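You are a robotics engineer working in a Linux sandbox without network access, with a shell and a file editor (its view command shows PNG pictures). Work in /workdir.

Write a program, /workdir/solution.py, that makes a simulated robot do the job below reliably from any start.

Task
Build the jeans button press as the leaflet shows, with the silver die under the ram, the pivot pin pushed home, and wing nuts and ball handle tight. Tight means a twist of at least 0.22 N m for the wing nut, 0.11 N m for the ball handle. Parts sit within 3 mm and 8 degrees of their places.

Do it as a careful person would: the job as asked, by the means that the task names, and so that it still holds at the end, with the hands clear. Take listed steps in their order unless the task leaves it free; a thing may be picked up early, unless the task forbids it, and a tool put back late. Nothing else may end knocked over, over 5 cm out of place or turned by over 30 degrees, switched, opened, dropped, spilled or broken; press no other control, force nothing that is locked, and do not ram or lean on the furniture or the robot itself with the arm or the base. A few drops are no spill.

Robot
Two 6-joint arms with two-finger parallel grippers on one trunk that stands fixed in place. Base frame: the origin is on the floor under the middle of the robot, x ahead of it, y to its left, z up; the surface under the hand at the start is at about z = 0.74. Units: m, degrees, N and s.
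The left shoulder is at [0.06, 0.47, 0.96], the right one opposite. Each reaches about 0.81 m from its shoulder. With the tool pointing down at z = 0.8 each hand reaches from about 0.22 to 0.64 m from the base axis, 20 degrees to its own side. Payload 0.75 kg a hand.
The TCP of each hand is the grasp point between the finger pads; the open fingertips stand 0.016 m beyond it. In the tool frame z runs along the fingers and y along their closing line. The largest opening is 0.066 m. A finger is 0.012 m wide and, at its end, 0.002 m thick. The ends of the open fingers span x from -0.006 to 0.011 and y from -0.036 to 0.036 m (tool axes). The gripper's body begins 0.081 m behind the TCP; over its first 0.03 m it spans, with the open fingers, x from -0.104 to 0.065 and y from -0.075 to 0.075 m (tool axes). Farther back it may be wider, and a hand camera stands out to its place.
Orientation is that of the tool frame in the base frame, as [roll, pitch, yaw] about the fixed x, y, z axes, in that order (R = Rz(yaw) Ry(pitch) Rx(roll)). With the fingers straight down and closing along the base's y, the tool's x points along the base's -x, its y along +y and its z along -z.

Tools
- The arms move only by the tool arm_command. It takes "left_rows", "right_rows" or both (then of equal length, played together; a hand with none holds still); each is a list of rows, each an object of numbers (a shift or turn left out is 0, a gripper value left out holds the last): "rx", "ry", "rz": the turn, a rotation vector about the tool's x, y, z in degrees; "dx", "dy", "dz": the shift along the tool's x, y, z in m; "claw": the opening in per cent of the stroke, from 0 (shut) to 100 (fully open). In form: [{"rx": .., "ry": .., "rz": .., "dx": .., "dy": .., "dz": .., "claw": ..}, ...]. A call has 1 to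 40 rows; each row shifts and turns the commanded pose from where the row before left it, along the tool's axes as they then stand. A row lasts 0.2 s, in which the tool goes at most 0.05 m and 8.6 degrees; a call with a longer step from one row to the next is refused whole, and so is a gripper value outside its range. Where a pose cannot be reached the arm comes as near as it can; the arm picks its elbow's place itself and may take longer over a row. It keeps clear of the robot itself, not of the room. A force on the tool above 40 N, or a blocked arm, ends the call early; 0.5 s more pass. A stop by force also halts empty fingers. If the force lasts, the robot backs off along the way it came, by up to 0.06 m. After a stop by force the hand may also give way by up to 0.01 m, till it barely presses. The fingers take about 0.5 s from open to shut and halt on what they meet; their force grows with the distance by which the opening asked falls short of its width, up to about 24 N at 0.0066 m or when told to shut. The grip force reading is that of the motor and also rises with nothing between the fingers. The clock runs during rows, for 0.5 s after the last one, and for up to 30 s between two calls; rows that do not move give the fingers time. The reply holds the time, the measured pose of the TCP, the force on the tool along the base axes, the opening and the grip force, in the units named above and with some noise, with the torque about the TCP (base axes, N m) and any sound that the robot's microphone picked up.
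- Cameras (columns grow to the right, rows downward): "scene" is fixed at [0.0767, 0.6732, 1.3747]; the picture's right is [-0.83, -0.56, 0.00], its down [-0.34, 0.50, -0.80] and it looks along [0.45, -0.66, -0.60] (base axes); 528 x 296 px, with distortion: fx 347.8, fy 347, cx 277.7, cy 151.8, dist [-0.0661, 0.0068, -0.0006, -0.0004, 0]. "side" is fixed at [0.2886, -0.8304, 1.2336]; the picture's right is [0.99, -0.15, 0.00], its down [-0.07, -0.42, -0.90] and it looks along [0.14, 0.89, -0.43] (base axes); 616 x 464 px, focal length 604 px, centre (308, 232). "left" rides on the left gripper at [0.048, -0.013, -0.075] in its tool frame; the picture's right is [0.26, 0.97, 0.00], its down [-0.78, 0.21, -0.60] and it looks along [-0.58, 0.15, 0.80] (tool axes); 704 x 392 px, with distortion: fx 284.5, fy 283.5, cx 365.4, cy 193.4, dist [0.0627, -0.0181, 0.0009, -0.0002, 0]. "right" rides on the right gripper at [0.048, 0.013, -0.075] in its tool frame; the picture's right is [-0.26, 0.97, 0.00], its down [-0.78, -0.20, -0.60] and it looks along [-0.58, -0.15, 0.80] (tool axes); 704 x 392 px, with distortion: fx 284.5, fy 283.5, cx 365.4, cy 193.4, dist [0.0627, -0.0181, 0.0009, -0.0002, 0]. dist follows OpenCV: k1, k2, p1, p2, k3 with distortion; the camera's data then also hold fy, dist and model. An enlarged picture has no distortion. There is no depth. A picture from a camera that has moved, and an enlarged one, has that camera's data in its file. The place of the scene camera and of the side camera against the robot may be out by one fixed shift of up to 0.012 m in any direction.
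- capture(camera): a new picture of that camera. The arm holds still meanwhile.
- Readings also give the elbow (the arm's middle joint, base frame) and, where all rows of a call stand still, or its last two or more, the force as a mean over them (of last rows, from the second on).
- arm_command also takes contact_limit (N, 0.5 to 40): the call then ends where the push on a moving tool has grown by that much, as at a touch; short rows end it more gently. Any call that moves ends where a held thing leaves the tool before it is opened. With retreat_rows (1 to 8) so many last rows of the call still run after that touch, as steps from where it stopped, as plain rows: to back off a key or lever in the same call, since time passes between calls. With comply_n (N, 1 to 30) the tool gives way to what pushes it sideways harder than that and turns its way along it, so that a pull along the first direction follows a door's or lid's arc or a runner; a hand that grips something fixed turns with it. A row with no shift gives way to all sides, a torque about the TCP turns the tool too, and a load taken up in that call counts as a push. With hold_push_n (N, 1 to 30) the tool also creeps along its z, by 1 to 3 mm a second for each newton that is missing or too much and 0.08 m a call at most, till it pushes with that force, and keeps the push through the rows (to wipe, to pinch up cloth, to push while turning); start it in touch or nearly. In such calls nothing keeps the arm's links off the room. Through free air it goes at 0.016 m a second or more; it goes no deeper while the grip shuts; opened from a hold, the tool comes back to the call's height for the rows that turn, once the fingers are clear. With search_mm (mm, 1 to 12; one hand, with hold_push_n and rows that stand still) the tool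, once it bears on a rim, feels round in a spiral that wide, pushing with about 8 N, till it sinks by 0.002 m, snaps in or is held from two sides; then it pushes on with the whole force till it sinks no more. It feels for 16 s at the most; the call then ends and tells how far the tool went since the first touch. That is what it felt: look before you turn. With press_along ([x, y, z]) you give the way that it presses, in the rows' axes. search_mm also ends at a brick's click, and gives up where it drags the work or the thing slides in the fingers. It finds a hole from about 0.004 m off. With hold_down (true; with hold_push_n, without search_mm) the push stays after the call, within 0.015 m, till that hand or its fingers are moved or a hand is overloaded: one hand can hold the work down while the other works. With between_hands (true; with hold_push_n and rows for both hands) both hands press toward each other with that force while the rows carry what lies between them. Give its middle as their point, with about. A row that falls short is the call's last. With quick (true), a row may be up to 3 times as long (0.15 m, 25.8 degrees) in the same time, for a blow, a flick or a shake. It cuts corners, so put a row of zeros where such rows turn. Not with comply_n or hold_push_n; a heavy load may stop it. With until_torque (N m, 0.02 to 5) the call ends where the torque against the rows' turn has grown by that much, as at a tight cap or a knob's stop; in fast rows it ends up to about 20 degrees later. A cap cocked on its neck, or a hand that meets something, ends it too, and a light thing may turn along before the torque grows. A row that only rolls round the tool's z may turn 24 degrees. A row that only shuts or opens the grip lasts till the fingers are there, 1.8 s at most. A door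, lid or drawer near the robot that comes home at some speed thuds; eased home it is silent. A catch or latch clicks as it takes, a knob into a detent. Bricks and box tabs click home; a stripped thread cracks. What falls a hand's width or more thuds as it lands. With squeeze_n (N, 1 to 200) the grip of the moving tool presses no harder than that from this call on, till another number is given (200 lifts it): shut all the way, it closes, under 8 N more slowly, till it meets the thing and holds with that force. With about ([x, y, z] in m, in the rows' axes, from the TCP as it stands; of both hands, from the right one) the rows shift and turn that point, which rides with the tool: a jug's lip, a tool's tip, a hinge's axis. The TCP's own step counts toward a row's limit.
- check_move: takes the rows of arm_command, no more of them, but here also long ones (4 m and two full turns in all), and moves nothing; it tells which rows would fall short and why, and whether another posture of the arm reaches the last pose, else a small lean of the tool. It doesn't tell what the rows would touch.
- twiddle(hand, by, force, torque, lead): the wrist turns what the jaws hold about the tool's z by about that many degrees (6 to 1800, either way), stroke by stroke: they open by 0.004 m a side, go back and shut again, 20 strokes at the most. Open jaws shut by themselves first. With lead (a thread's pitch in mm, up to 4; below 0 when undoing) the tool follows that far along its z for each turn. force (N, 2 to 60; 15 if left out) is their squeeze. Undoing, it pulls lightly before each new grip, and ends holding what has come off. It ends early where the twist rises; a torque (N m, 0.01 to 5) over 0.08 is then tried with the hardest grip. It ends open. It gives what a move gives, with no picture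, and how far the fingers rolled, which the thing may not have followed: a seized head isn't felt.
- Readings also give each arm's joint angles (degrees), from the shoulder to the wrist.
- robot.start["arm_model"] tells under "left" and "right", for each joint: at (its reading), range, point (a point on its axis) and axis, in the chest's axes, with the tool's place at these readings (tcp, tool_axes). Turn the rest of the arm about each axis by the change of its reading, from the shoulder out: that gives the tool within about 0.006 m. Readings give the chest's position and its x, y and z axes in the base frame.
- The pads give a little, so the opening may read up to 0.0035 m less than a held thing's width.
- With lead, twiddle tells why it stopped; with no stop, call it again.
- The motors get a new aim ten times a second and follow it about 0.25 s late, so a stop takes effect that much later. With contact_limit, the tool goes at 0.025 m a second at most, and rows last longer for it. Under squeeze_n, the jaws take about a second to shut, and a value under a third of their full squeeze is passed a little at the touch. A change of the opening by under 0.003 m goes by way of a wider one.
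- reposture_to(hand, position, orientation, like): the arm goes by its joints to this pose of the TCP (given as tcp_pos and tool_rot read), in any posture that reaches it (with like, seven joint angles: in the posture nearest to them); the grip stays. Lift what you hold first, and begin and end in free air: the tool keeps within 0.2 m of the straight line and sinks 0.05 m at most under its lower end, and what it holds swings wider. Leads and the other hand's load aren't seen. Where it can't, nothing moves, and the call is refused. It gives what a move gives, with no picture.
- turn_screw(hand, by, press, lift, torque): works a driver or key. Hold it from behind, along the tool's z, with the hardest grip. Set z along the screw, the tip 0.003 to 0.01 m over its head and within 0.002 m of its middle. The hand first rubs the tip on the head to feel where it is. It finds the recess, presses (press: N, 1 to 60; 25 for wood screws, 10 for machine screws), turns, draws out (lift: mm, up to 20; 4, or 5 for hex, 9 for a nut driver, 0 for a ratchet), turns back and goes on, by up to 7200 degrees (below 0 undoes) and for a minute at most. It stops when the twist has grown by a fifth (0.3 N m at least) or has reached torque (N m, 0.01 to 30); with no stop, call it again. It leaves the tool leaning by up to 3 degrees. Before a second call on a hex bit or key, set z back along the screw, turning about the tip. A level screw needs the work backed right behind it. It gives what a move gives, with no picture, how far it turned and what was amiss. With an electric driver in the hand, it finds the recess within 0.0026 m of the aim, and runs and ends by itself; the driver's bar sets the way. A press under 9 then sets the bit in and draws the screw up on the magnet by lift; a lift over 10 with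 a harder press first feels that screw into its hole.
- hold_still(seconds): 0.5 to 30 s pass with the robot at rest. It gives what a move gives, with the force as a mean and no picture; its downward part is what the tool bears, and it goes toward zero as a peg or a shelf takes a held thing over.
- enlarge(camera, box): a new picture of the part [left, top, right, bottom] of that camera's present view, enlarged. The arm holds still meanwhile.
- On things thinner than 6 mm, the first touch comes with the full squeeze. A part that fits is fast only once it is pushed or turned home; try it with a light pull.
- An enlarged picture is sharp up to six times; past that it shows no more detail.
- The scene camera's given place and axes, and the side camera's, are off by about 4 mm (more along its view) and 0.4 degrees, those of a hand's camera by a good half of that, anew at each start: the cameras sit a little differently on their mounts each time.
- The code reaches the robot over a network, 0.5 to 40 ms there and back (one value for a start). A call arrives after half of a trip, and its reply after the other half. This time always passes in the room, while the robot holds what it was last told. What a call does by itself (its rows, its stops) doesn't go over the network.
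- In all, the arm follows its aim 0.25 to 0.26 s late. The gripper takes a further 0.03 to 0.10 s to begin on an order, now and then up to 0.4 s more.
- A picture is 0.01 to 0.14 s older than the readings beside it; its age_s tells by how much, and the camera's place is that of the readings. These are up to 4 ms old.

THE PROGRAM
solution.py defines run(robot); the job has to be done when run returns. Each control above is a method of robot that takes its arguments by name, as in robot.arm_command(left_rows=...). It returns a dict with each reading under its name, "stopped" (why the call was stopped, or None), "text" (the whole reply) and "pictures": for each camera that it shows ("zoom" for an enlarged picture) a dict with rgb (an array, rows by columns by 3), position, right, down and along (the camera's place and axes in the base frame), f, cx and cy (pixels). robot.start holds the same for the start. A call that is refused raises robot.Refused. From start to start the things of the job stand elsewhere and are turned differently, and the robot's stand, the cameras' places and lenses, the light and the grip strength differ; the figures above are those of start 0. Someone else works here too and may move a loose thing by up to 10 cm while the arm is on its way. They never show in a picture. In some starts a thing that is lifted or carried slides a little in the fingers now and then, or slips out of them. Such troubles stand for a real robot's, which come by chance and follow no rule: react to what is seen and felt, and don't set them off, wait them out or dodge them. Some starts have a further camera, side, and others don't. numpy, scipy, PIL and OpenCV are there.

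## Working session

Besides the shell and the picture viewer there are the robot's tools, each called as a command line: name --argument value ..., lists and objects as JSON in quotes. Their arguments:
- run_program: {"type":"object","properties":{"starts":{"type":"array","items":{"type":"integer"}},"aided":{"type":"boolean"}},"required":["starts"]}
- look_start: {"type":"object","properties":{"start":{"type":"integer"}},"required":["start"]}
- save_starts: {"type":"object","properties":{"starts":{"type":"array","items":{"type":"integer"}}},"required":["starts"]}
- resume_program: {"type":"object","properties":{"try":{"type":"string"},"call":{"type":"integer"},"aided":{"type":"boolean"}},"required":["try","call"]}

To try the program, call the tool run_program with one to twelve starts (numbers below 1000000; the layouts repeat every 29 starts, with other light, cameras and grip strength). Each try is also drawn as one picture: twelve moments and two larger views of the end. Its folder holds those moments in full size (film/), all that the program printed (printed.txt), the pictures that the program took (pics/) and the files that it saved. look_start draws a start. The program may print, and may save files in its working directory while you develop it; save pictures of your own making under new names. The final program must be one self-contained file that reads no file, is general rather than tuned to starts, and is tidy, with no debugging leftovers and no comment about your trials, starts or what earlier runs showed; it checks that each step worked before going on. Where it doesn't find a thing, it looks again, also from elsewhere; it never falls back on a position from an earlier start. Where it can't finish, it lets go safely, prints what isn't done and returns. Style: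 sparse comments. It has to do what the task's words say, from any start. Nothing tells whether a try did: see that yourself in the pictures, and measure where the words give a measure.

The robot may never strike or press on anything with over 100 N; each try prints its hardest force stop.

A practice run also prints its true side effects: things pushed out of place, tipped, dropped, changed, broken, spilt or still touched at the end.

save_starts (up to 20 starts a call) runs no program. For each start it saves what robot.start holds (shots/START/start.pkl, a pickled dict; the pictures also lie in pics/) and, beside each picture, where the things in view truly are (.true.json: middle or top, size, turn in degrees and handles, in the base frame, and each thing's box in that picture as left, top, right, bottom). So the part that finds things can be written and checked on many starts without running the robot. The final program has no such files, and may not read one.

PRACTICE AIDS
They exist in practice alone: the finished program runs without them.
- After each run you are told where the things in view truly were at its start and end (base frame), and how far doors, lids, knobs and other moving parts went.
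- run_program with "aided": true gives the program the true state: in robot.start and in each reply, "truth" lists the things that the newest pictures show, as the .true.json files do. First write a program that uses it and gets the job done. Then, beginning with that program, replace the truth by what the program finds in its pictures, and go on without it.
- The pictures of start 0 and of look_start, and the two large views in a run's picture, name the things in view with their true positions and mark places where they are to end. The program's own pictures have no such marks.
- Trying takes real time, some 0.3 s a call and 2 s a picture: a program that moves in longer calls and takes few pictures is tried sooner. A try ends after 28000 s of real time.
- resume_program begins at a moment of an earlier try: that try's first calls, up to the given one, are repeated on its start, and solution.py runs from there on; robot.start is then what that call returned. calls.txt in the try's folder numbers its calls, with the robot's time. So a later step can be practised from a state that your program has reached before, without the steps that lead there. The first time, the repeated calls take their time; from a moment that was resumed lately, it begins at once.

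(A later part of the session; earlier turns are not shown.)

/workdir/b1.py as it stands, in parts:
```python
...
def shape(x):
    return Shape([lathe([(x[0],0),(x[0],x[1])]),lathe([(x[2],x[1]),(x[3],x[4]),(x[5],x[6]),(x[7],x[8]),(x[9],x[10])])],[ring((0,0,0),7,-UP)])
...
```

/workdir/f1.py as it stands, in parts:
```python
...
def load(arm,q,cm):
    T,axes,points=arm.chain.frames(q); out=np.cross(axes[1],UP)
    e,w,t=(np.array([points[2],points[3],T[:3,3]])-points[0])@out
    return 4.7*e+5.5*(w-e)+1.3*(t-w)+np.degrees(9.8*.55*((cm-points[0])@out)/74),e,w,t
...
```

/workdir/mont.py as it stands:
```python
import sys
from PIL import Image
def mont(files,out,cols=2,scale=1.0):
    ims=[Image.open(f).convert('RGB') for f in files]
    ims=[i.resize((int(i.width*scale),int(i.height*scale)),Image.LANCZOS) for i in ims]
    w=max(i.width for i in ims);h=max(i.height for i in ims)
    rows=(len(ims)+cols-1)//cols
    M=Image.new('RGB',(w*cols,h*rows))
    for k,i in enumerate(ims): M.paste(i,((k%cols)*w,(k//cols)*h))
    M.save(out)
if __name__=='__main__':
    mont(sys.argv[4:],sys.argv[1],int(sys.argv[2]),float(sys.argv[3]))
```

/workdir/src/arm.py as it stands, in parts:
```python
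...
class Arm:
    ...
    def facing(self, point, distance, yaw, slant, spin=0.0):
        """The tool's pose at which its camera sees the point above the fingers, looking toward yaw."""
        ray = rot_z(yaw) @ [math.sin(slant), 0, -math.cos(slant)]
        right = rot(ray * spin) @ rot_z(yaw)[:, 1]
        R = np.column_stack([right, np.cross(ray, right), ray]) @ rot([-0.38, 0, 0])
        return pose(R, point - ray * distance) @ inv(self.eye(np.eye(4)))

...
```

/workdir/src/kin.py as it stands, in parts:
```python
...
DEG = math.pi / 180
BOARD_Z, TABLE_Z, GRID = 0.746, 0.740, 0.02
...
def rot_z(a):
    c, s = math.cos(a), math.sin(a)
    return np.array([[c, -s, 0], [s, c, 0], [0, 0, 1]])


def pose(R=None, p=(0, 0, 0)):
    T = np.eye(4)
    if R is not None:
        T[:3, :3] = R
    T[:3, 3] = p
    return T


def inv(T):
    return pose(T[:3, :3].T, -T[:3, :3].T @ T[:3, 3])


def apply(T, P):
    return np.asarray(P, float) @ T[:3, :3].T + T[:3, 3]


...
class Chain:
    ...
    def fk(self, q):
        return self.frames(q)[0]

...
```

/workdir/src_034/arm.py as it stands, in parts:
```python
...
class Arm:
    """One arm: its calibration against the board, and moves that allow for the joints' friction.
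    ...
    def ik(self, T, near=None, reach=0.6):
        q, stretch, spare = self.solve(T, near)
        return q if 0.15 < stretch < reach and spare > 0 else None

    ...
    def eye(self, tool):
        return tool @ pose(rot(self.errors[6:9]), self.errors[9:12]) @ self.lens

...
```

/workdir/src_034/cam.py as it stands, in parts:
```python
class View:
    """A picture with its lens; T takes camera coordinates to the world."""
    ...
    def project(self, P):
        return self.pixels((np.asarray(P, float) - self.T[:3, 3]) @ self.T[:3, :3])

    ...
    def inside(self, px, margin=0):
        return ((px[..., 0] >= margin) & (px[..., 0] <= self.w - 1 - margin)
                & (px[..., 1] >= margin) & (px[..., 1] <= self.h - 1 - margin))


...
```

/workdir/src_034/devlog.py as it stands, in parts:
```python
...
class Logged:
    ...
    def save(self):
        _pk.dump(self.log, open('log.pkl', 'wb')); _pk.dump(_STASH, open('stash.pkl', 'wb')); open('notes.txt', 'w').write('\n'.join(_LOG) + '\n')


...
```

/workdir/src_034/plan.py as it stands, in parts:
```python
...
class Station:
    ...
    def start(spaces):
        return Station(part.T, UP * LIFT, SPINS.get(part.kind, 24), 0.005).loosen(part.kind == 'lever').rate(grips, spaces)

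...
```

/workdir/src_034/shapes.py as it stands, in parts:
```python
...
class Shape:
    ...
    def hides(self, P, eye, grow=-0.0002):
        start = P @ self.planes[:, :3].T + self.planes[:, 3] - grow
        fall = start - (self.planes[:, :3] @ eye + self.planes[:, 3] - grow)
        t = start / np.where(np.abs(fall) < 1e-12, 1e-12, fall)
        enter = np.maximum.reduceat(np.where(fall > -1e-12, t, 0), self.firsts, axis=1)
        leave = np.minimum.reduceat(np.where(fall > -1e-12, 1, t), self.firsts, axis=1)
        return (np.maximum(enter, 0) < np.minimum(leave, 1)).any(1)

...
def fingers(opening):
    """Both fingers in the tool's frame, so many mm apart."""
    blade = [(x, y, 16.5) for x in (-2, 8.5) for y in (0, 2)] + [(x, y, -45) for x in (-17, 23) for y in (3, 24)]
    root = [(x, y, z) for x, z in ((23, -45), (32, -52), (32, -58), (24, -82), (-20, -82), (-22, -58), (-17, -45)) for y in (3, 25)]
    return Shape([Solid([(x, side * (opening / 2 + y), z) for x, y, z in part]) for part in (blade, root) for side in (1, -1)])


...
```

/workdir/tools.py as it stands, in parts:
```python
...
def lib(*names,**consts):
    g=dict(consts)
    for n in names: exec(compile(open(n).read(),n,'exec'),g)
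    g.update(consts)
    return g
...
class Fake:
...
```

```bash
cd /workdir && cat exp/e25.py; grep -n "checkpoint\|=====\|FAILED" runs/034_start0/notes.txt | head -50; sed -n '/===== wing nut/,/checkpoint 3$/p' runs/034_start0/notes.txt | cut -c1-230 | head -120
```

```text
def main(robot):
    now = robot.start
    path, k = ('031_start7/state_3in', 3) if now['clock'] < 500 else ('030_start2/state_12in', 12)
    b = restore(robot, '/workdir/runs/' + path + '.pkl')
    for a in b.arms: a.take(now)
    part, seat = b.scene.parts[k], b.seats[k]
    b.screw(part, seat)
    checkpoint(b, str(k))
    if k == 12:
        TIGHT['ball'] = 0.4
        b.screw(part, seat)
4:[44] checkpoint survey
19:[67] ===== frame 110
38:[133] checkpoint 0
39:[133] ===== washer 182
58:[166] checkpoint 1
59:[166] ===== washer 231
79:[201] checkpoint 2
80:[201] ===== wing nut 275
103:[262] checkpoint 3in
229:[506] checkpoint 3
230:[506] ===== wing nut 833
273:[715] FAILED 4 Traceback (most recent call last):
288:[719] ===== silver die 1.01e+03
308:[756] checkpoint 5
309:[756] ===== brass die 1.06e+03
327:[788] checkpoint 6
328:[788] ===== black die 1.1e+03
347:[836] checkpoint 7
348:[836] ===== spring 1.16e+03
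367:[878] checkpoint 8
368:[878] ===== ram 1.21e+03
386:[925] checkpoint 9
387:[925] ===== lever 1.26e+03
406:[962] checkpoint 10
407:[962] ===== pin 1.3e+03
425:[1031] checkpoint 11in
435:[1046] FAILED 11 Traceback (most recent call last):
440:    checkpoint(b, f'{k}in'); b.push_home(part, seat)
446:[1049] ===== ball 1.38e+03
468:[1102] checkpoint 12in
540:[1238] checkpoint 12
[201] ===== wing nut 275
[201] plan wing nut left ((0, 0, 12.5), (1, 0, 0)) 20 1 0.102 True
[201] go right 1 [-18.5 -34.8 123.    3.3  91.2  -0.8]
[202] go left 1 [-41.   36.2  89.4 -17.1  67.4 -46.8]
[205]   fit wing nut [-0.4 -0.3 -0.1] [ 0.1  0.1 -0.2] 0.791 234
[206]    reach [-1.3  2.3  0.9]
[207]    reach [-1.2  0.1  0.5]
[208]    reach [-0.6  0.1  1.3]
[209]   width 33 of 33.6 off [-0.5  0.1  0.1]
[211]   gauge wing nut [ 0.1 -0.1  0.2] [-0.1  0.8 -0.2] 0.764 3
[211] go left 2 [ -41.2   45.    69.1   -7.7   48.5 -154.1]
[213]   gauge wing nut [ 0.  -0.1 -0.1] [-0.2 -0.5 -0.3] 0.705 3
[215]   aim [-1.2 -1.4 -0.3] [ 0.1 -0.4 -0. ] 0.885 505
[215]   aim base [ 0.1  0.1 -0. ] [-0.   0.1 -0. ] 0.949 456
[235]   probe 2.5/9.0T 2.1/6.5T 1.5/6.6T 1.3/6.9T 0.7/6.1 0.2/5.1 0.3/4.8 0.3/4.6 2.9/-0.2 2.4/-0.2 1.3/-1.1 1.3/-1.1 1.3/-1.1 1.2/-1.1W 1.4/-1.1W 1.2/-1.2W 1.1/-1.2W 1.1/-1.2W 0.7/-1.4W 0.8/-1.3 met [-2.4  0.1  0. ] turn [-0.4  0
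[238]   gauge wing nut [-0.2  0.  -0.4] [-0.2  0.7 -0.6] 0.717 3
[240]   aim [-2.3  0.7  0.1] [-0.   0.   0.8] 0.837 507
[240]   aim base [0.1 0.1 0. ] [-0.   0.1  0. ] 0.956 445
[258]   probe 1.5/9.8T 0.2/10.3 1.6/8.5T 0.2/6.4 0.7/3.0T 0.3/2.2 1.2/1.7T 1.0/0.7 1.2/0.2 1.2/-0.2 1.2/-0.2 1.3/-0.2W 0.8/-1.2W 0.9/-1.3W 1.0/-1.3W 0.8/-1.2W 0.9/-1.3W 0.8/-1.3 met [ 0.7 -1.  -0. ] turn [-0.6 -0.7 -0.5]
[258]   start thread 66
[260]   let go [ 2.  -0.7 -0.2]
[262]   fit wing nut [-0.8 -0.1  0.2] [ 0.2  0.  -0. ] 0.712 235
[262]    TRUE wing nut [-84.8   0.4  27. ] yaw 235 tilt 0 | base [478. -19. 765.] -89
[262] checkpoint 3in
[262] orbit left 30 -1 108 0.713
[262] go left 1 [-50.9  38.8  81.   29.3  39.9 -53.5]
[266]   aim [ 0.2  0.2 -0.3] [0.  0.1 0.1] 0.644 561
[266]   aim base [-0.   0.   0.1] [-0.1  0.  -0. ] 0.909 426
[267]   watch [0.4 0.1 0.4] off [-0.3  0.   6.1] spin 0.273 0.609 195 12
[268]    reach [ 1.1 -0.5  0.5]
[269]    reach [0.2 0.6 0. ]
[270]    reach [-0.2  0.1  0.6]
[273]   watch [-0.3 -0.3  0. ] off [-0.6 -0.3  6.1] spin 180 0.585 192 12
[277]   stroke 0  from 2.32 by 106 width 13.5 13.4 twist 0.03 (0.06) friction 0.08 miss [-0.8 -1.   1. ] skew [ 0.3  0.3 -0. ]
[279]   watch [ 0.2  0.7 -0.1] off [-0.4  0.4  6. ] spin 30.9 0.737 206 12
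[279]    TRUE wing nut [-84.8   0.4  27. ] yaw 160 tilt 0 | base [478. -19. 765.] -89
[281]   watch [-0.1 -0.6  0.1] off [-0.5 -0.1  6. ] spin -2.45 0.64 216 1
[284]   stroke 1  from 0 by 108 width 33.2 33.2 twist 0.10 (0.10) friction 0.05 miss [ 0.  -0.   0.4] skew [ 0.1  0.6 -0.1]
[286]   watch [-0.1  0.3 -0.2] off [-0.6  0.2  5.8] spin -180 0.579 216 12
[286]    TRUE wing nut [-84.8   0.4  27. ] yaw 54 tilt 0 | base [478. -19. 765.] -89
[288]   watch [-0.2 -0.3  0.1] off [-0.8 -0.2  5.9] spin 4.1 0.623 187 1
[291]   stroke 2  from 7.26 by 101 width 13.5 13.4 twist 0.04 (0.08) friction 0.08 miss [-0.4 -0.1 -0.2] skew [ 0.2  0.3 -0.1]
[293]   watch [ 0.3  0.5 -0.1] off [-0.4  0.4  5.8] spin 28.8 0.708 203 12
[293]    TRUE wing nut [-84.8   0.4  26. ] yaw -18 tilt 0 | base [478. -19. 765.] -89
[295]   watch [-0.3 -0.6 -0.1] off [-0.7 -0.2  5.7] spin -2.57 0.635 216 1
[297]   stroke 3  from 0 by 108 width 33.3 33.5 twist 0.08 (0.10) friction 0.06 miss [ 0.1 -0.2 -0. ] skew [0.3 0.6 0.1]
[299]   watch [-0.2  0.5 -0.2] off [-1.   0.3  5.4] spin -177 0.604 215 12
[299]    TRUE wing nut [-84.8   0.4  26. ] yaw 239 tilt 0 | base [478. -19. 765.] -89
[301]   watch [-0.  -0.5 -0.1] off [-1.  -0.2  5.3] spin -176 0.604 193 12
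[304]   stroke 4  from 2.23 by 106 width 13.5 13.3 twist 0.11 (0.12) friction 0.08 miss [-0.7 -1.   0.9] skew [0.  0.5 0.1]
[306]   watch [ 0.4  0.5 -0.2] off [-0.6  0.3  5.1] spin 26.5 0.731 219 1
[306]    TRUE wing nut [-84.8   0.4  26. ] yaw 160 tilt 0 | base [478. -19. 765.] -89
[308]   watch [-0.2 -0.3  0.2] off [-0.7  0.1  5.3] spin -2.25 0.63 216 1
[311]   stroke 5  from 0 by 108 width 33.3 33.3 twist 0.07 (0.10) friction 0.08 miss [-0.2 -0.3 -0.2] skew [ 0.2  0.3 -0.2]
[313]   watch [ 0.1  0.4 -0.6] off [-0.6  0.4  4.8] spin -180 0.587 215 12
[313]    TRUE wing nut [-84.8   0.4  26. ] yaw 53 tilt 0 | base [478. -19. 765.] -89
[315]   watch [-0.5 -0.5  0.1] off [-1.1 -0.   4.9] spin 4.25 0.623 191 12
[317]   stroke 6  from 7.77 by 100 width 13.5 13.5 twist 0.08 (0.10) friction 0.08 miss [-1.3 -1.6  0. ] skew [ 0.5  0.5 -0.1]
[319]   watch [ 0.5  0.5 -0.1] off [-0.6  0.5  4.7] spin 40.3 0.714 196 12
[319]    TRUE wing nut [-84.8   0.4  25. ] yaw -5 tilt 0 | base [478. -19. 765.] -89
[321]   watch [-0.5  0.  -0.2] off [-1.1  0.5  4.5] spin 0.163 0.68 200 1
[332]   twists 0.03 0.08 0.03 0.05 0.05 0.09 0.04 0.03 0.03
[332]   stroke 7 firm from 83.4 by 27 width 12.6 12.6 twist 0.03 (0.04) friction 0.08 miss [ 2.8 -0.4 -0.1] skew [ 0.5 -0.   0.2]
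[334]   watch [-3.3  0.7  0.1] off [-4.4  1.2  4.6] spin 2.55 0.68 200 1
[334]    TRUE wing nut [-85.6   0.8  25. ] yaw -32 tilt 0 | base [475. -19. 765.] -88
[336]   watch [-0.1 -0.7  0.2] off [-4.5  0.5  4.7] spin -2.66 0.624 209 1
[338]    >> arm_command stopped in row 17 (left hand): the held thing left the tool; the commanded pose is now the measured one stopped in row 17 (left hand): the held thing left the tool; the commanded pose is now the measured on
[339]   stroke 8  from 0 by 38.3 width 32.2 20.1 twist 1.00 (0.05) friction 0.07 miss [3.7 0.  1.5] skew [ 0.1  0.7 -0.2]
[341]   watch [-0.1  0.2 -0.3] off [-4.6  0.7  4.4] spin -21.4 0.631 195 1
[341]    TRUE wing nut [-85.6  -0.2  25. ] yaw 267 tilt 0 | base [476. -19. 765.] -88
[343]   watch [ 0.2 -0.2  0.2] off [-4.4  0.5  4.7] spin 0.668 0.679 216 1
[356]   twists -0.04 0.00 0.04 0.04 0.04 0.05 0.05 0.04 0.05 0.04 0.03
[356]   stroke 9 firm from 0 by 33 width 12.9 12.9 twist 0.03 (0.05) friction 0.07 miss [-0.  -0.3 -0.1] skew [-0.2  0.2 -0.2]
[358]   watch [-0.6  0.2 -0.5] off [-5.   0.7  4.2] spin 0.0702 0.694 203 1
[358]    TRUE wing nut [-85.6  -0.2  25. ] yaw 235 tilt 0 | base [476. -19. 765.] -88
[360]   watch [0.5 0.1 0.2] off [-4.5  0.8  4.4] spin -179 0.583 192 12
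[362]   stroke 10  from 2.29 by 106 width 13.5 13.4 twist 0.03 (0.06) friction 0.07 miss [-0.4  0.1 -0.3] skew [-0.5 -0.1 -0.2]
[364]   watch [ 0.3  0.4 -0.1] off [-4.2  1.1  4.3] spin 33 0.735 198 12
[364]    TRUE wing nut [-85.6  -0.2  25. ] yaw 162 tilt 0 | base [476. -19. 765.] -88
[366]   watch [-0.3 -0.6 -0.1] off [-4.5  0.5  4.2] spin 177 0.644 216 12
[368]   stroke 11  from 0 by 108 width 33.5 33.5 twist 0.06 (0.09) friction 0.04 miss [-0.9 -1.3  0.4] skew [0.3 0.6 0.1]
[370]   watch [-0.   0.3 -0.2] off [-4.6  0.9  4. ] spin -175 0.6 210 12
[370]    TRUE wing nut [-85.6   0.8  25. ] yaw 60 tilt 0 | base [475. -19. 765.] -88
[372]   watch [-0.1 -0.1  0.1] off [-4.7  0.8  4.1] spin 4.24 0.622 187 1
[374]   stroke 12  from 0.14 by 108 width 13.4 13.4 twist 0.08 (0.10) friction 0.06 miss [-0.9 -0.7  0.9] skew [ 0.1  0.1 -0.1]
[376]   watch [ 0.5  0.5 -0.3] off [-4.1  1.2  3.7] spin 27.8 0.713 198 12
[376]    TRUE wing nut [-84.6   0.8  24. ] yaw -19 tilt 0 | base [475. -19. 765.] -88
[378]   watch [-0.2 -0.8 -0.2] off [-4.4  0.4  3.6] spin -2.44 0.629 216 1
[381]   stroke 13  from 0 by 108 width 33.3 33.5 twist 0.04 (0.05) friction 0.06 miss [-0.3 -1.  -0.2] skew [0.2 0.8 0.2]
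[383]   watch [ 0.1  0.8 -0.1] off [-4.3  1.2  3.4] spin -176 0.597 209 12
[383]    TRUE wing nut [-85.6   0.8  24. ] yaw 238 tilt 0 | base [475. -19. 765.] -88
[385]   watch [-0.2 -0.8 -0.1] off [-4.4  0.4  3.3] spin -176 0.614 192 12
[388]   stroke 14  from 2.67 by 105 width 13.5 13.4 twist 0.06 (0.09) friction 0.04 miss [ 0.1 -0.  -0.9] skew [0.2 0.8 0.1]
[390]   watch [ 0.3  0.6 -0.1] off [-4.1  1.   3.3] spin 29.3 0.708 200 12
[390]    TRUE wing nut [-84.6   0.8  24. ] yaw 162 tilt 0 | base [475. -19. 765.] -88
[392]   watch [-0.4 -0.3 -0.2] off [-4.5  0.7  3.1] spin -2.77 0.617 215 12
[396]   stroke 15  from 0 by 108 width 33.3 33.5 twist 0.05 (0.06) friction 0.04 miss [-0.7 -1.1 -0.2] skew [0.4 0.3 0.2]
[398]   watch [ 0.2  0.5 -0. ] off [-4.3  1.2  3.1] spin 2.62 0.596 208 12
[398]    TRUE wing nut [-84.6   0.8  24. ] yaw 57 tilt 0 | base [475. -19. 765.] -88
[400]   watch [-0.4 -0.4 -0.2] off [-4.7  0.8  2.9] spin 3.79 0.615 188 12
[403]   stroke 16  from 3.07 by 105 width 13.5 13.4 twist 0.07 (0.10) friction 0.05 miss [-0.8 -0.7  0.2] skew [0.4 0.4 0.2]
[405]   watch [ 0.2  0.4 -0. ] off [-4.5  1.2  2.8] spin 28.9 0.691 196 12
[405]    TRUE wing nut [-84.6   0.8  23. ] yaw -19 tilt 0 | base [475. -19. 765.] -88
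[407]   watch [-0.3 -0.6 -0.1] off [-4.8  0.6  2.8] spin 177 0.619 215 12
[412]   stroke 17  from 0 by 108 width 33.3 33.5 twist 0.06 (0.09) friction 0.06 miss [-0.1 -0.7  0. ] skew [0.3 0.6 0.1]
[414]   watch [-0.   0.8 -0.3] off [-4.9  1.5  2.5] spin 4.05 0.596 208 12
[414]    TRUE wing nut [-85.6  -0.2  23. ] yaw 238 tilt 0 | base [475. -19. 765.] -88
[416]   watch [-0.5 -0.5 -0. ] off [-5.4  0.9  2.5] spin 3.72 0.617 187 12
[419]   stroke 18  from 2.32 by 106 width 13.5 13.4 twist 0.05 (0.09) friction 0.06 miss [-1.  -0.9  0.5] skew [0.5 0.5 0. ]
[421]   watch [ 0.6  0.4 -0.2] off [-4.8  1.3  2.3] spin 27.5 0.712 196 12
[421]    TRUE wing nut [-85.6  -0.2  23. ] yaw 159 tilt 0 | base [475. -19. 765.] -88
[423]   watch [-0.3 -0.6 -0.2] off [-5.1  0.7  2.1] spin -2.72 0.633 218 1
[425]   stroke 19  from 0 by 108 width 33.2 33.5 twist 0.09 (0.10) friction 0.06 miss [-0.4 -1.4  0.8] skew [0.3 0.6 0.2]
[427]   watch [ 0.1  0.5 -0.2] off [-4.9  1.2  1.9] spin -175 0.595 207 12
[427]    TRUE wing nut [-85.6  -0.2  23. ] yaw 57 tilt 0 | base [475. -19. 765.] -88
[429]   watch [-0.3 -0.4 -0.2] off [-5.3  0.8  1.7] spin 3.6 0.637 187 1
[431]   stroke 20  from 2.83 by 105 width 13.5 13.4 twist 0.06 (0.09) friction 0.06 miss [-0.3 -0.3 -0.5] skew [0.3 0.4 0.2]
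[433]   watch [0.5 0.6 0.2] off [-4.8  1.4  1.9] spin 30.6 0.697 196 12
[433]    TRUE wing nut [-85.6  -0.2  22. ] yaw -17 tilt 0 | base [475. -19. 765.] -88
[435]   watch [-0.6 -0.4 -0.1] off [-5.4  1.   1.7] spin 177 0.617 215 12
```

```bash
cd /workdir && cat pk.py; ls runs/034_start3/pics | head -40; python - <<'E'
from PIL import Image
import glob,os
fs=sorted([f for f in glob.glob('runs/034_start3/pics/*zoom*.png')],key=lambda f:int(os.path.basename(f).split('_')[0]))[:12]
ims=[Image.open(f) for f in fs]; print(ims[0].size)
w,h=ims[0].size
M=Image.new('RGB',(w*2,h*3))
for i,im in enumerate(ims[:6]): M.paste(im,(i%2*w,i//2*h))
M.save('tmp/m.png')
E
```

```text
"""pk.py cols scale run:n,n ... : the pictures of these calls -> tmp/m.png"""
from tools import *
from mont import mont
files=[]
for spec in sys.argv[3:]:
    run,ns=spec.split(':'); log,out=load_run('runs/'+run)
    for n in map(int,ns.split(',')): files.append(min(out,key=lambda o:abs(o['n']-n))['pic']['file'])
mont(files,'tmp/m.png',int(sys.argv[1]),float(sys.argv[2]))
000_left.json
000_left.png
000_right.json
000_right.png
000_scene.json
000_scene.png
000_side.json
000_side.png
007_left.json
007_left.png
008_zoom.json
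008_zoom.png
010_left.json
010_left.png
011_zoom.json
011_zoom.png
014_left.json
014_left.png
015_zoom.json
015_zoom.png
017_left.json
017_left.png
018_zoom.json
018_zoom.png
021_left.json
021_left.png
022_zoom.json
022_zoom.png
026_left.json
026_left.png
027_zoom.json
027_zoom.png
031_right.json
031_right.png
032_zoom.json
032_zoom.png
034_right.json
034_right.png
035_zoom.json
035_zoom.png
(704, 390)
```

View /workdir/tmp/m.png

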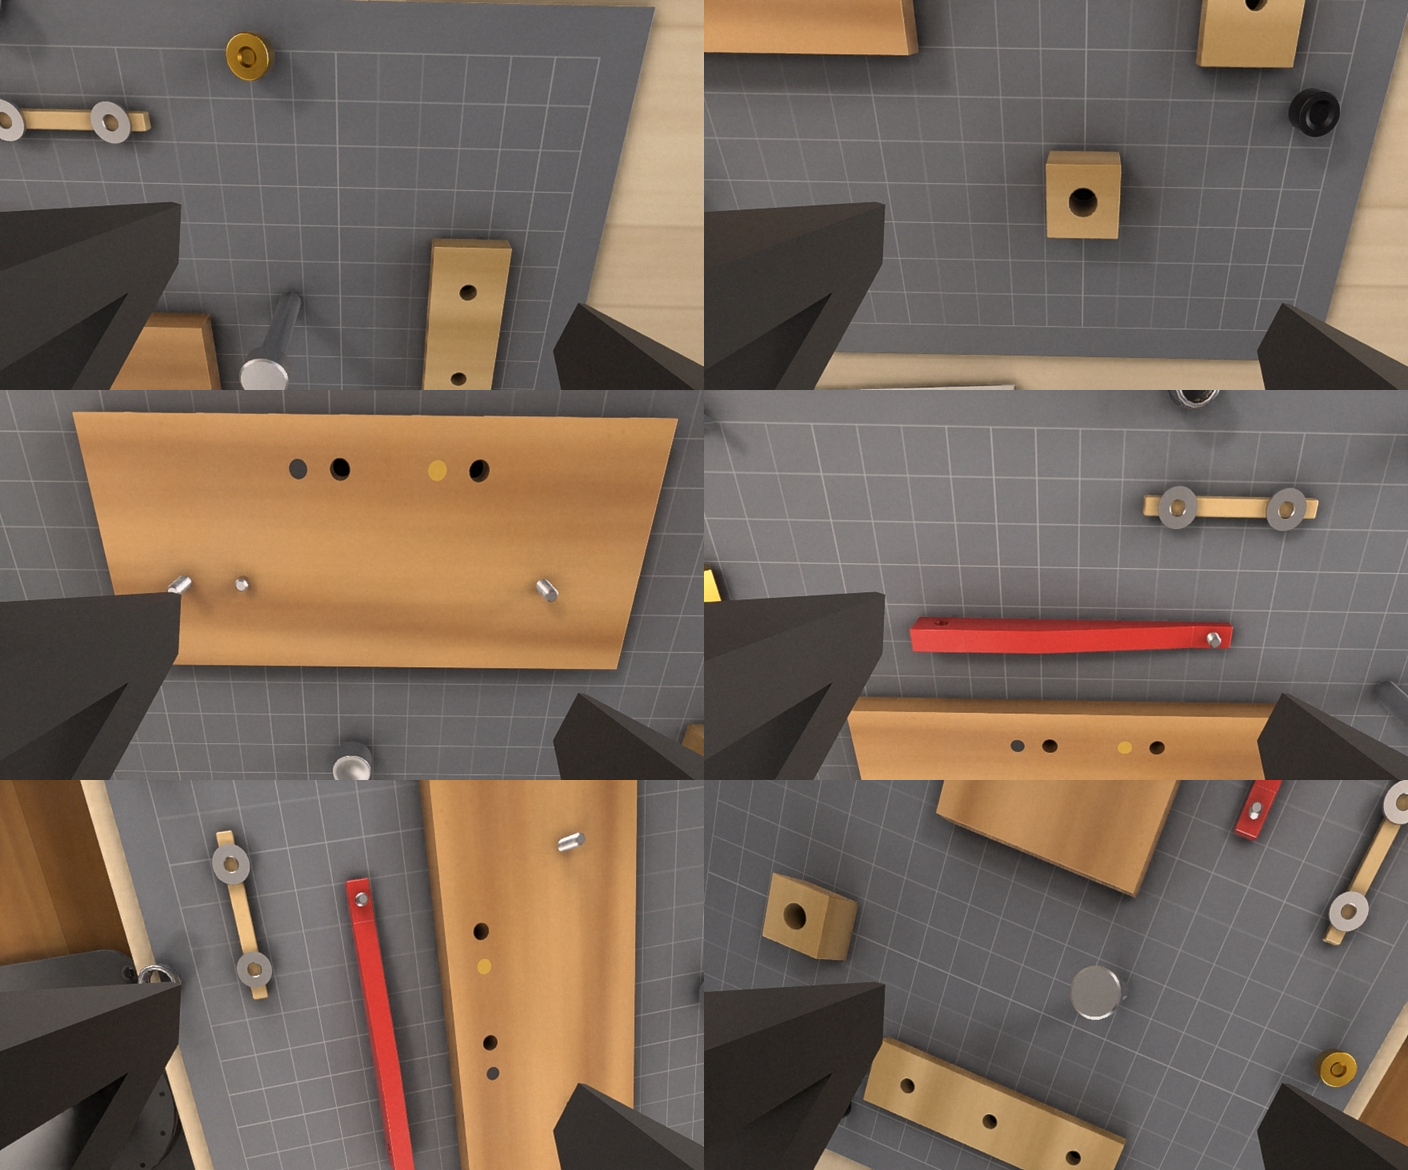

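```bash
cd /workdir && cat lay.py | head -30; python - <<'E'
import json,glob,numpy as np
P=[]
for s in range(20):
    seen={}
    for f in glob.glob(f'shots/{s}/pics/*.true.json'):
        d=json.load(open(f))
        for t in (d if isinstance(d,list) else d['things']):
            seen[(t['name'],round(t['centre'][0],2),round(t['centre'][1],2))]=t
    b=[t for t in seen.values() if t['name']=='press base'][0]
    for t in seen.values():
        P.append((t['name'],*(np.array(t['centre'])-b['centre'])[:2]))
names=sorted({p[0] for p in P})
for n in names:
    a=np.array([p[1:] for p in P if p[0]==n]); print(n,len(a),a.min(0).round(2),a.max(0).round(2))
import cv2
im=np.full((520,1040,3),255,np.uint8)
cv2.rectangle(im,(520-340,260-213),(520+340,260+207),(0,0,0),1)
for n,x,y in P:
    c=tuple(int(v) for v in np.random.default_rng(names.index(n)).integers(0,220,3))
    cv2.putText(im,n.split()[-1][:2] if 'die' not in n else 'D',(int(520-y*1000),int(260-x*1000)),0,.35,c,1)
cv2.imwrite('tmp/m.png',im)
E
grep -h "left the tool\|not where" runs/034_start*/notes.txt | cut -c1-150 | head -30
```

```text
import json,glob,pickle,sys
import numpy as np
for s in range(29):
    th={}
    fs=glob.glob(f'shots/{s}/pics/*.true.json')
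    if not fs: continue
    for f in fs:
        for t in json.load(open(f))['things']:
            th[(t['name'],tuple(t['centre']))]=t
    st=pickle.load(open(f'shots/{s}/start.pkl','rb'))
    print('START',s,list(st['pictures']),st['left_tcp_pos'],st['right_tcp_pos'],st['chest position'], st['pictures']['scene']['position'])
    print('   ',' | '.join(f"{k[0].split()[0][:6] if k[0].split()[0]!='press' else k[0].split()[1]} {t['centre'][0]:.3f},{t['centre'][1]:.3f},{t['foot_top_z'][0]:.3f} y{t['yaw']:.0f}"+(f" t{t['tilt']}" if t['tilt'] else '') for k,t in sorted(th.items())))
ball handle 20 [-0.2  -0.44] [ 0.13 -0.08]
button die 20 [-0.2  -0.01] [0.19 0.36]
button press leaflet 1 [ 0.34 -0.  ] [ 0.34 -0.  ]
eyelet die 20 [-0.2  -0.05] [0.18 0.37]
grey project board 19 [0. 0.] [0. 0.]
pivot pin 20 [-0.1  -0.19] [-0.1  -0.19]
press base 20 [0. 0.] [0. 0.]
press frame 20 [-0.07 -0.39] [ 0.13 -0.15]
press lever 20 [-0.2  -0.17] [0.15 0.13]
press ram 20 [-0.2  -0.13] [0.18 0.4 ]
return spring 20 [-0.2  -0.13] [0.18 0.36]
rivet die 20 [-0.2   0.01] [0.18 0.3 ]
washer 39 [-0.16  0.04] [-0.16  0.1 ]
wing nut 40 [-0.21 -0.41] [0.14 0.24]
[338]    >> arm_command stopped in row 17 (left hand): the held thing left the tool; the commanded pose is now the measured one stopped in row 17 (lef
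[640]    >> arm_command stopped in row 24 (left hand): the held thing left the tool; the commanded pose is now the measured one stopped in row 24 (lef
    raise Setback('the %s is not where it was' % part.kind)
<run_path>.Setback: the wing nut is not where it was
[296]    >> arm_command stopped in row 1 (left hand): the held thing left the tool; the commanded pose is now the measured one stopped in row 1 (left 
    raise Setback('the %s is not where it was' % part.kind)
<run_path>.Setback: the lever is not where it was
[282]    >> arm_command stopped in row 1 (left hand): the held thing left the tool; the commanded pose is now the measured one stopped in row 1 (left 
<run_path>.Halted: stopped in row 1 (left hand): the held thing left the tool; the commanded pose is now the measured one
[403]    >> arm_command stopped in row 1 (right hand): the held thing left the tool; the commanded pose is now the measured one stopped in row 1 (righ
<run_path>.Halted: stopped in row 1 (right hand): the held thing left the tool; the commanded pose is now the measured one
    raise Setback('the %s is not where it was' % part.kind)
<run_path>.Setback: the spring is not where it was
[160]    >> arm_command stopped in row 23 (right hand): the held thing left the tool; the commanded pose is now the measured one stopped in row 23 (ri
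<run_path>.Halted: stopped in row 23 (right hand): the held thing left the tool; the commanded pose is now the measured one
[364]    >> arm_command stopped in row 25 (left hand): the held thing left the tool; the commanded pose is now the measured one stopped in row 25 (lef
[596]    >> reposture_to stopped (right hand): the held thing left the tool; the commanded pose is now the measured one stopped (right hand): the held
<run_path>.Halted: stopped (right hand): the held thing left the tool; the commanded pose is now the measured one
    raise Setback('the %s is not where it was' % part.kind)
<run_path>.Setback: the silver die is not where it was
```

View /workdir/tmp/m.png

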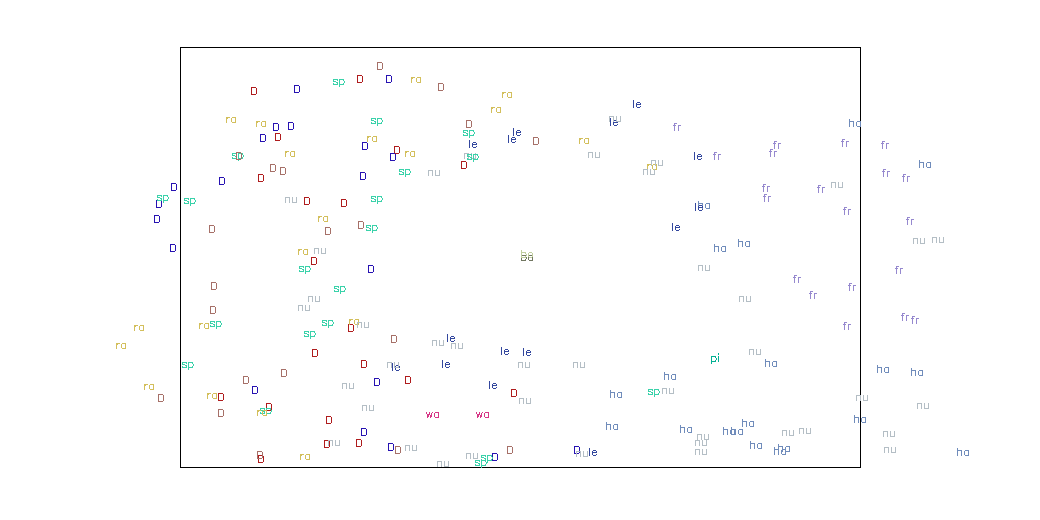

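```bash
cd /workdir && for f in runs/034_start*/notes.txt; do grep -q "left the tool" $f && { echo "== $f"; grep -B5 -A1 ">>.*left the tool" $f | cut -c1-170; }; done; for f in runs/034_start*/notes.txt; do grep -H -B8 "raise Setback('the %s is not where" $f | grep "fit\|=====" | cut -c1-170; done
```

```text
== runs/034_start0/notes.txt
[332]   twists 0.03 0.08 0.03 0.05 0.05 0.09 0.04 0.03 0.03
[332]   stroke 7 firm from 83.4 by 27 width 12.6 12.6 twist 0.03 (0.04) friction 0.08 miss [ 2.8 -0.4 -0.1] skew [ 0.5 -0.   0.2]
[334]   watch [-3.3  0.7  0.1] off [-4.4  1.2  4.6] spin 2.55 0.68 200 1
[334]    TRUE wing nut [-85.6   0.8  25. ] yaw -32 tilt 0 | base [475. -19. 765.] -88
[336]   watch [-0.1 -0.7  0.2] off [-4.5  0.5  4.7] spin -2.66 0.624 209 1
[338]    >> arm_command stopped in row 17 (left hand): the held thing left the tool; the commanded pose is now the measured one stopped in row 17 (left hand): the held th
[339]   stroke 8  from 0 by 38.3 width 32.2 20.1 twist 1.00 (0.05) friction 0.07 miss [3.7 0.  1.5] skew [ 0.1  0.7 -0.2]
== runs/034_start1/notes.txt
[630]   watch [-0.9 -0.1  0.2] off [-1.5  2.   6. ] spin 1.38 0.683 194 1
[633]   stroke 55  from 60.2 by 29.8 width 13.5 13 twist 0.03 (0.06) friction 0.05 miss [-0.7 -2.7  1. ] skew [ 0.9  0.1 -0.2]
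[635]   watch [ 0.4  0.1 -0.3] off [-1.   2.1  5.7] spin 23.8 0.64 198 1
[635]    TRUE wing nut [-84.8   0.4  27. ] yaw 185 tilt 0 | base [526. -69. 765.] -89
[637]   watch [-0.6 -2.1  0.1] off [-1.6  0.1  5.8] spin 3.1 0.629 195 1
[640]    >> arm_command stopped in row 24 (left hand): the held thing left the tool; the commanded pose is now the measured one stopped in row 24 (left hand): the held th
[641]   stroke 56  from 0 by 74 width 33.5 20.9 twist 1.00 (0.07) friction 0.05 miss [-2.6 -7.3  9.6] skew [ 0.6  2.1 -0.1]
== runs/034_start10/notes.txt
[286]   watch [-0.4 -0.1  0. ] off [-0.2 -0.3  6.3] spin -180 0.595 197 12
[288]   stroke 0  from 9.24 by 111 width 13.6 13.4 twist 0.08 (0.11) friction 0.08 miss [-3.9 -2.4  1.8] skew [ 0.4  0.1 -0. ]
[290]   watch [ 2.4  1.6 -0.7] off [2.2 1.3 5.5] spin 32.7 0.722 205 12
[290]    TRUE wing nut [-85.   0.  27.] yaw 139 tilt 0 | base [480.  30. 765.] -90
[292]   watch [-1.1 -2.1  0.7] off [ 1.1 -0.8  6.2] spin -1.35 0.61 216 12
[296]    >> arm_command stopped in row 1 (left hand): the held thing left the tool; the commanded pose is now the measured one stopped in row 1 (left hand): the held thin
[297]   stroke 1  from 0 by 120 width 32.4 13.8 twist 1.00 (0.08) friction 0.08 miss [-3.4 -3.4  1.4] skew [ 1.1  2.1 -0.7]
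== runs/034_start2/notes.txt
[273]   watch [-2.1 -0.1 -0.8] off [-0.   0.1  3.7] spin 2.82 0.633 190 1
[276]   stroke 6  from 32.4 by 93.6 width 13.4 13.4 twist 0.08 (0.12) friction 0.07 miss [-0.8  1.9  0.8] skew [2.1 0.1 0.8]
[278]   watch [ 1.9 -0.2  0.2] off [ 1.9 -0.1  3.9] spin 28.4 0.708 205 12
[278]    TRUE wing nut [-85.   0.  25.] yaw 150 tilt 0 | base [481.  30. 765.] -90
[280]   watch [-0.1 -0.4  0.6] off [ 1.7 -0.5  4.6] spin 179 0.589 211 12
[282]    >> arm_command stopped in row 1 (left hand): the held thing left the tool; the commanded pose is now the measured one stopped in row 1 (left hand): the held thin
[282] FAILED 3 ^^^^^^^^^^^^^^^^^^^^^^^^^^^^^^^^^^^^^^^^^^^^^^^^^^^^^^^^^^^
== runs/034_start4/notes.txt
[396]   stroke 11 firm from 89.6 by 27 width 12.5 12.5 twist -0.01 (0.05) friction 0.03 miss [ 1.  -0.2  0.6] skew [-0.3  0.6 -0.2]
[398]   watch [-0.4  0.7 -0. ] off [-1.5  0.2  3.5] spin 0.822 0.609 234 12
[398]    TRUE wing nut [-85.2   0.6  27. ] yaw 232 tilt 0 | base [ 482. -121.  765.] -91
[398]    TRUE wing nut [84.8 -0.4 25. ] yaw -49 tilt 0 | base [ 482. -121.  765.] -91
[400]   watch [ 0.7 -0.2 -0.1] off [-0.7 -0.   3.3] spin 0.0191 0.628 238 1
[403]    >> arm_command stopped in row 1 (right hand): the held thing left the tool; the commanded pose is now the measured one stopped in row 1 (right hand): the held th
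[403] FAILED 4 ^^^^^^^^^^^^^^^^^^^^^^^^^^^^^^^^^^^^^^^^^^^^^^^^^^^^^^^^^^
== runs/034_start6/notes.txt
[151]    reach [-0.3  0.2  0.6]
[152]    reach [-0.3 -1.9 -0.4]
[157]   width 16.7 of 18 off [-0.1 -0.   0.7]
[159]   gauge washer [ 0.2  0.  -0.4] [0.  0.2 0. ] 0.876 3
[159] go right 3 [  45.1   48.4   67.2  -21.6   39.5 -132.9]
[160]    >> arm_command stopped in row 23 (right hand): the held thing left the tool; the commanded pose is now the measured one stopped in row 23 (right hand): the held 
[160] FAILED 2 lf._send(rows, **options)
--
[352]   watch [-0.8 -1.5 -0.1] off [-0.9 -0.   2.4] spin -1.79 0.613 209 12
[358]   stroke 16  from 0 by 108 width 13.7 13.7 twist 0.06 (0.09) friction 0.08 miss [-0.6 -0.3  0.2] skew [0.8 1.5 0.1]
[360]   watch [ 1.1  1.8 -0.2] off [0.3 1.8 2.2] spin 142 0.695 186 12
[360]    TRUE wing nut [-84.6  -0.2  23. ] yaw 2 tilt 0 | base [526.  32. 765.] -88
[362]   watch [-0.4 -1.6 -0.8] off [-0.2  0.2  1.4] spin 4.16 0.607 199 12
[364]    >> arm_command stopped in row 25 (left hand): the held thing left the tool; the commanded pose is now the measured one stopped in row 25 (left hand): the held th
[365]   stroke 17  from 0 by 66.8 width 33.4 20.1 twist 1.00 (0.01) friction 0.08 miss [-2.2 -3.5  4.5] skew [0.4 1.6 0.8]
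--
[563]   aim base [-0.  0.  0.] [ 0. -0. -0.] 0.898 360
[582]   probe 2.6/7.5T 0.9/11.1 2.4/10.9T 1.2/6.8T 1.8/5.2T 0.8/5.5T 0.6/4.2 1.3/3.4T 0.5/1.6 0.7/1.5 0.7/1.5T 0.7/1.4 0.7/1.3W 0.6/1.3W 0.5/1.3W 0.6/1.3W 0.5/1.4W 0.5/1.
[585]   gauge wing nut [ 0.4 -0.1  0.9] [-0.8  1.   0.9] 0.633 3
[587]   aim [-0.7 -0.6 -0.2] [-0.  -0.  -0.2] 0.845 461
[587]   aim base [ 0.  0. -0.] [ 0.  -0.   0.1] 0.976 351
[596]    >> reposture_to stopped (right hand): the held thing left the tool; the commanded pose is now the measured one stopped (right hand): the held thing left the tool
[596] FAILED 4 tolist(), like=like.tolist(),
```

```bash
cd /workdir && cat > src/find.py <<'E'


def tints(rgb):
    """How surely each pixel has each of the colours that tell things apart."""
    rgb = rgb.astype(np.float32)
    r, g, b = np.moveaxis(rgb / (rgb.mean(-1, keepdims=True) + 6), -1, 0)

    def over(value, low, high):
        return np.clip((value - low) / (high - low), 0, 1)

    red = over(r - g, 0.65, 0.9)
    return {'green': over(g - r, 0.2, 0.4), 'red': red, 'brass': over(g - b, 0.6, 0.85) * (1 - red),
            'orange': over(r - b, 0.3, 0.7) * (1 - red), 'grey': 1 - over(np.abs(r - b), 0.12, 0.25)}


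def vote(views, tint, inner, outer, places, yaws):
    """The pose, among these places and turns, at which the inner points show the tint and the outer points do not."""
    maps = [(view, cv2.GaussianBlur(tints(view.rgb)[tint], (0, 0), 1.5), view.rgb.max(2) > 50) for view in views]
    best = (-math.inf, None)
    for yaw in yaws:
        P = places[:, None] + np.vstack([inner, outer]) @ rot_z(yaw).T
        total, seen = np.zeros(P.shape[:2]), np.zeros(P.shape[:2])
        for view, shown, lit in maps:
            px = view.project(P)
            u, v = np.clip(np.round(px), 0, (view.w - 1, view.h - 1)).astype(int).transpose(2, 0, 1)
            valid = view.inside(px) & lit[v, u]
            total, seen = total + shown[v, u] * valid, seen + valid
        share = (total + 0.1) / (seen + 0.3)
        score = share[:, :len(inner)].mean(1) - share[:, len(inner):].mean(1)
        best = max(best, (score.max(), pose(rot_z(yaw), places[score.argmax()])), key=lambda found: found[0])
    return best


def lattice(centre, half, step, z):
    xs, ys = (np.arange(-h, h + step / 2, step) + c for c, h in zip(centre, np.broadcast_to(half, 2)))
    return np.array([(x, y, z) for x in xs for y in ys])


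def border(x, y, z, count=9):
    """Points round a rectangle with these half sides."""
    along = np.linspace(-1, 1, count)
    return np.array([(x * a, y * b, z) for t in along for a, b in ((t, 1), (t, -1), (1, t), (-1, t))])


def spot_base(views):
    """Roughly where the base lies."""
    inner, outer = lattice((0, 0), (0.11, 0.044), 0.022, 0.02), np.vstack([border(0.145, 0.075, 0.01), border(0.17, 0.1, 0)])
    T = vote(views, 'orange', inner, outer, lattice((0.48, 0), (0.16, 0.3), 0.02, BOARD_Z), np.radians([-90, -60, -30, 0, 30, 60]))[1]
    yaw = math.atan2(T[1, 0], T[0, 0])
    return vote(views, 'orange', inner, outer, lattice(T[:2, 3], 0.024, 0.004, BOARD_Z), yaw + np.radians(range(-15, 16, 5)))
E
cat > f0.py <<'E'
from tools import *
import time
g=lib(*[f'src/{n}.py' for n in 'kin cam shapes fit arm scene plan find'.split()]); globals().update(g)
for s in range(20):
    st=pickle.load(open(f'shots/{s}/start.pkl','rb'))
    b=[t for f in glob.glob(f'shots/{s}/pics/*.true.json') for t in json.load(open(f))['things'] if t['name']=='press base'][0]
    out=[]
    for cams in (list(st['pictures']),['scene']):
        t=time.time(); sc,T=spot_base([View(st['pictures'][c]) for c in cams])
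        out+=[round(sc,2),np.round((T[:2,3]-b['centre'][:2])*1e3),round(np.degrees(np.arctan2(T[1,0],T[0,0]))),round(time.time()-t,1)]
    print(s,*out)
E
python f0.py
cat > c0.py <<'E'
from tools import *
import cv2
g=lib(*[f'src/{n}.py' for n in 'kin cam shapes fit arm scene plan find'.split()]); globals().update(g)
st=pickle.load(open('shots/0/start.pkl','rb')); arms=[Arm(Fake(st),s) for s in ('left','right')]
def survey_pose(arm, x, y, spin):
    point = np.array([x, y, BOARD_Z])
    for slant, yaw, distance in itertools.product((12, 20, 28, 36, 44), (0, 15, 30), (0.31, 0.35, 0.39)):
        T = arm.facing(point, distance, -yaw * DEG * arm.sign, slant * DEG, spin * DEG * arm.sign)
        q = arm.ik(T, reach=0.58)
        if q is not None and T[2, 3] > 0.97:
            return q,slant,yaw,distance
POSES=eval(sys.argv[1]); BOX=eval(sys.argv[2])
ims=[]
for c in ((.479,-.02),(.529,-.07),(.479,.13),(.429,-.12)):
    P=np.stack(np.meshgrid(np.arange(.26,-.26,-.004)+c[0],np.arange(.5,-.5,-.004)+c[1],indexing='ij'),-1); P=np.concatenate([P,P[...,:1]*0+.755],-1); n=np.zeros(P.shape[:2]); info=[]
    for a in arms:
        for x,y,spin in POSES:
            r=survey_pose(a,c[0]+x,c[1]+y*a.sign,spin); info.append(r and r[1:])
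            if r is None: continue
            T=a.fk(r[0]); v=View(st['pictures'][a.side]); v.T=a.eye(T); v.dist*=0
            px=v.project(P); hid=fingers(66).hides(apply(inv(T),P.reshape(-1,3)),apply(inv(T),v.T[:3,3])).reshape(n.shape)
            m=sum((px[...,0]>b[0]+8)&(px[...,0]<b[2]-8)&(px[...,1]>b[1]+8)&(px[...,1]<b[3]-8) for b in BOX)>0
            n+=m&~hid
    print(c,info)
    im=np.array([(0,0,255),(0,200,255),(0,220,0),(0,140,0),(0,80,0)],np.uint8)[np.minimum(n,4).astype(int)]
    im=cv2.resize(im,None,fx=2,fy=2,interpolation=0); cv2.rectangle(im,(250-220,130-100),(250+220,130+107),(255,255,255),1); ims.append(im)
cv2.imwrite('tmp/m.png',np.vstack([np.hstack(ims[:2]),np.hstack(ims[2:])]))
E
python c0.py "[(-.16,.3,0),(.0,.32,0),(.13,.27,0),(.12,.03,0),(-.15,.0,0),(-.08,.08,100),(-.03,.17,-110)]" "[(30,0,382,196),(340,0,692,196)]"
```

```text
0 0.66 [-3.  4.] -90 0.4 0.67 [-3.  4.] -90 0.1
1 0.38 [-21.  -6.] -95 0.4 0.51 [-17. -18.] -85 0.1
2 0.37 [-19.   6.] -90 0.3 0.29 [-11.   2.] -90 0.1
3 0.45 [-7.  2.] -90 0.3 0.49 [-7.  2.] -85 0.1
4 0.45 [-11. -12.] -90 0.3 0.31 [-3. -4.] -90 0.1
5 0.51 [  5. -12.] -90 0.3 0.58 [ 5. -4.] -90 0.1
6 0.51 [-5.  6.] -85 0.3 0.48 [3. 2.] -90 0.1
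7 0.41 [3. 8.] -90 0.4 0.42 [11.  0.] -90 0.1
8 0.35 [-11.   2.] -90 0.4 0.24 [1. 6.] -80 0.1
9 0.26 [-9. -2.] -90 0.4 0.23 [3. 6.] -90 0.1
10 0.45 [-15.   2.] -85 0.4 0.48 [-11.   2.] -90 0.1
11 0.61 [  5. -12.] -90 0.4 0.67 [5. 4.] -90 0.1
12 0.57 [-3. -2.] -95 0.4 0.65 [ 13. -10.] -90 0.1
13 0.44 [  9. -12.] -90 0.4 0.31 [ 5. 12.] -90 0.1
14 0.35 [-7. -2.] -90 0.4 0.36 [ 9. -6.] -95 0.1
15 0.31 [ 1. -6.] -85 0.4 0.18 [-179.  -94.] 5 0.1
16 0.52 [13. -2.] -90 0.4 0.37 [ 21. -26.] -90 0.1
17 0.46 [-1.  0.] -90 0.4 0.53 [ -1. -16.] -90 0.1
18 0.25 [-9.  4.] -85 0.4 0.21 [  -1. -104.] -95 0.1
19 0.46 [3. 4.] -90 0.4 0.51 [3. 4.] -90 0.1
(0.479, -0.02) [(12, 0, 0.31), (12, 0, 0.31), (20, 0, 0.35), (36, 15, 0.35), (20, 0, 0.35), (12, 15, 0.35), (12, 0, 0.35), (12, 0, 0.31), (12, 0, 0.31), (20, 0, 0.35), (36, 0, 0.35), (12, 0, 0.31), (12, 0, 0.35), (12, 0, 0.35)]
(0.529, -0.07) [(12, 0, 0.31), (12, 0, 0.31), (28, 0, 0.35), (44, 15, 0.39), (28, 30, 0.35), (20, 15, 0.35), (12, 0, 0.35), (12, 0, 0.31), (12, 0, 0.31), (28, 0, 0.35), (36, 0, 0.35), (12, 0, 0.31), (12, 0, 0.35), (12, 0, 0.35)]
(0.479, 0.13) [(12, 0, 0.31), (12, 0, 0.31), (20, 0, 0.35), (28, 0, 0.35), (12, 0, 0.31), (12, 0, 0.35), (12, 0, 0.35), (12, 0, 0.31), (12, 0, 0.31), (28, 0, 0.35), (44, 30, 0.39), (36, 30, 0.35), (20, 30, 0.35), (12, 0, 0.35)]
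(0.429, -0.12) [(12, 0, 0.31), (12, 0, 0.31), (20, 15, 0.35), (44, 15, 0.39), (28, 30, 0.35), (20, 30, 0.35), (12, 0, 0.35), (12, 0, 0.31), (12, 0, 0.31), (12, 0, 0.31), (20, 0, 0.35), (12, 0, 0.31), (12, 0, 0.35), (12, 0, 0.35)]
```

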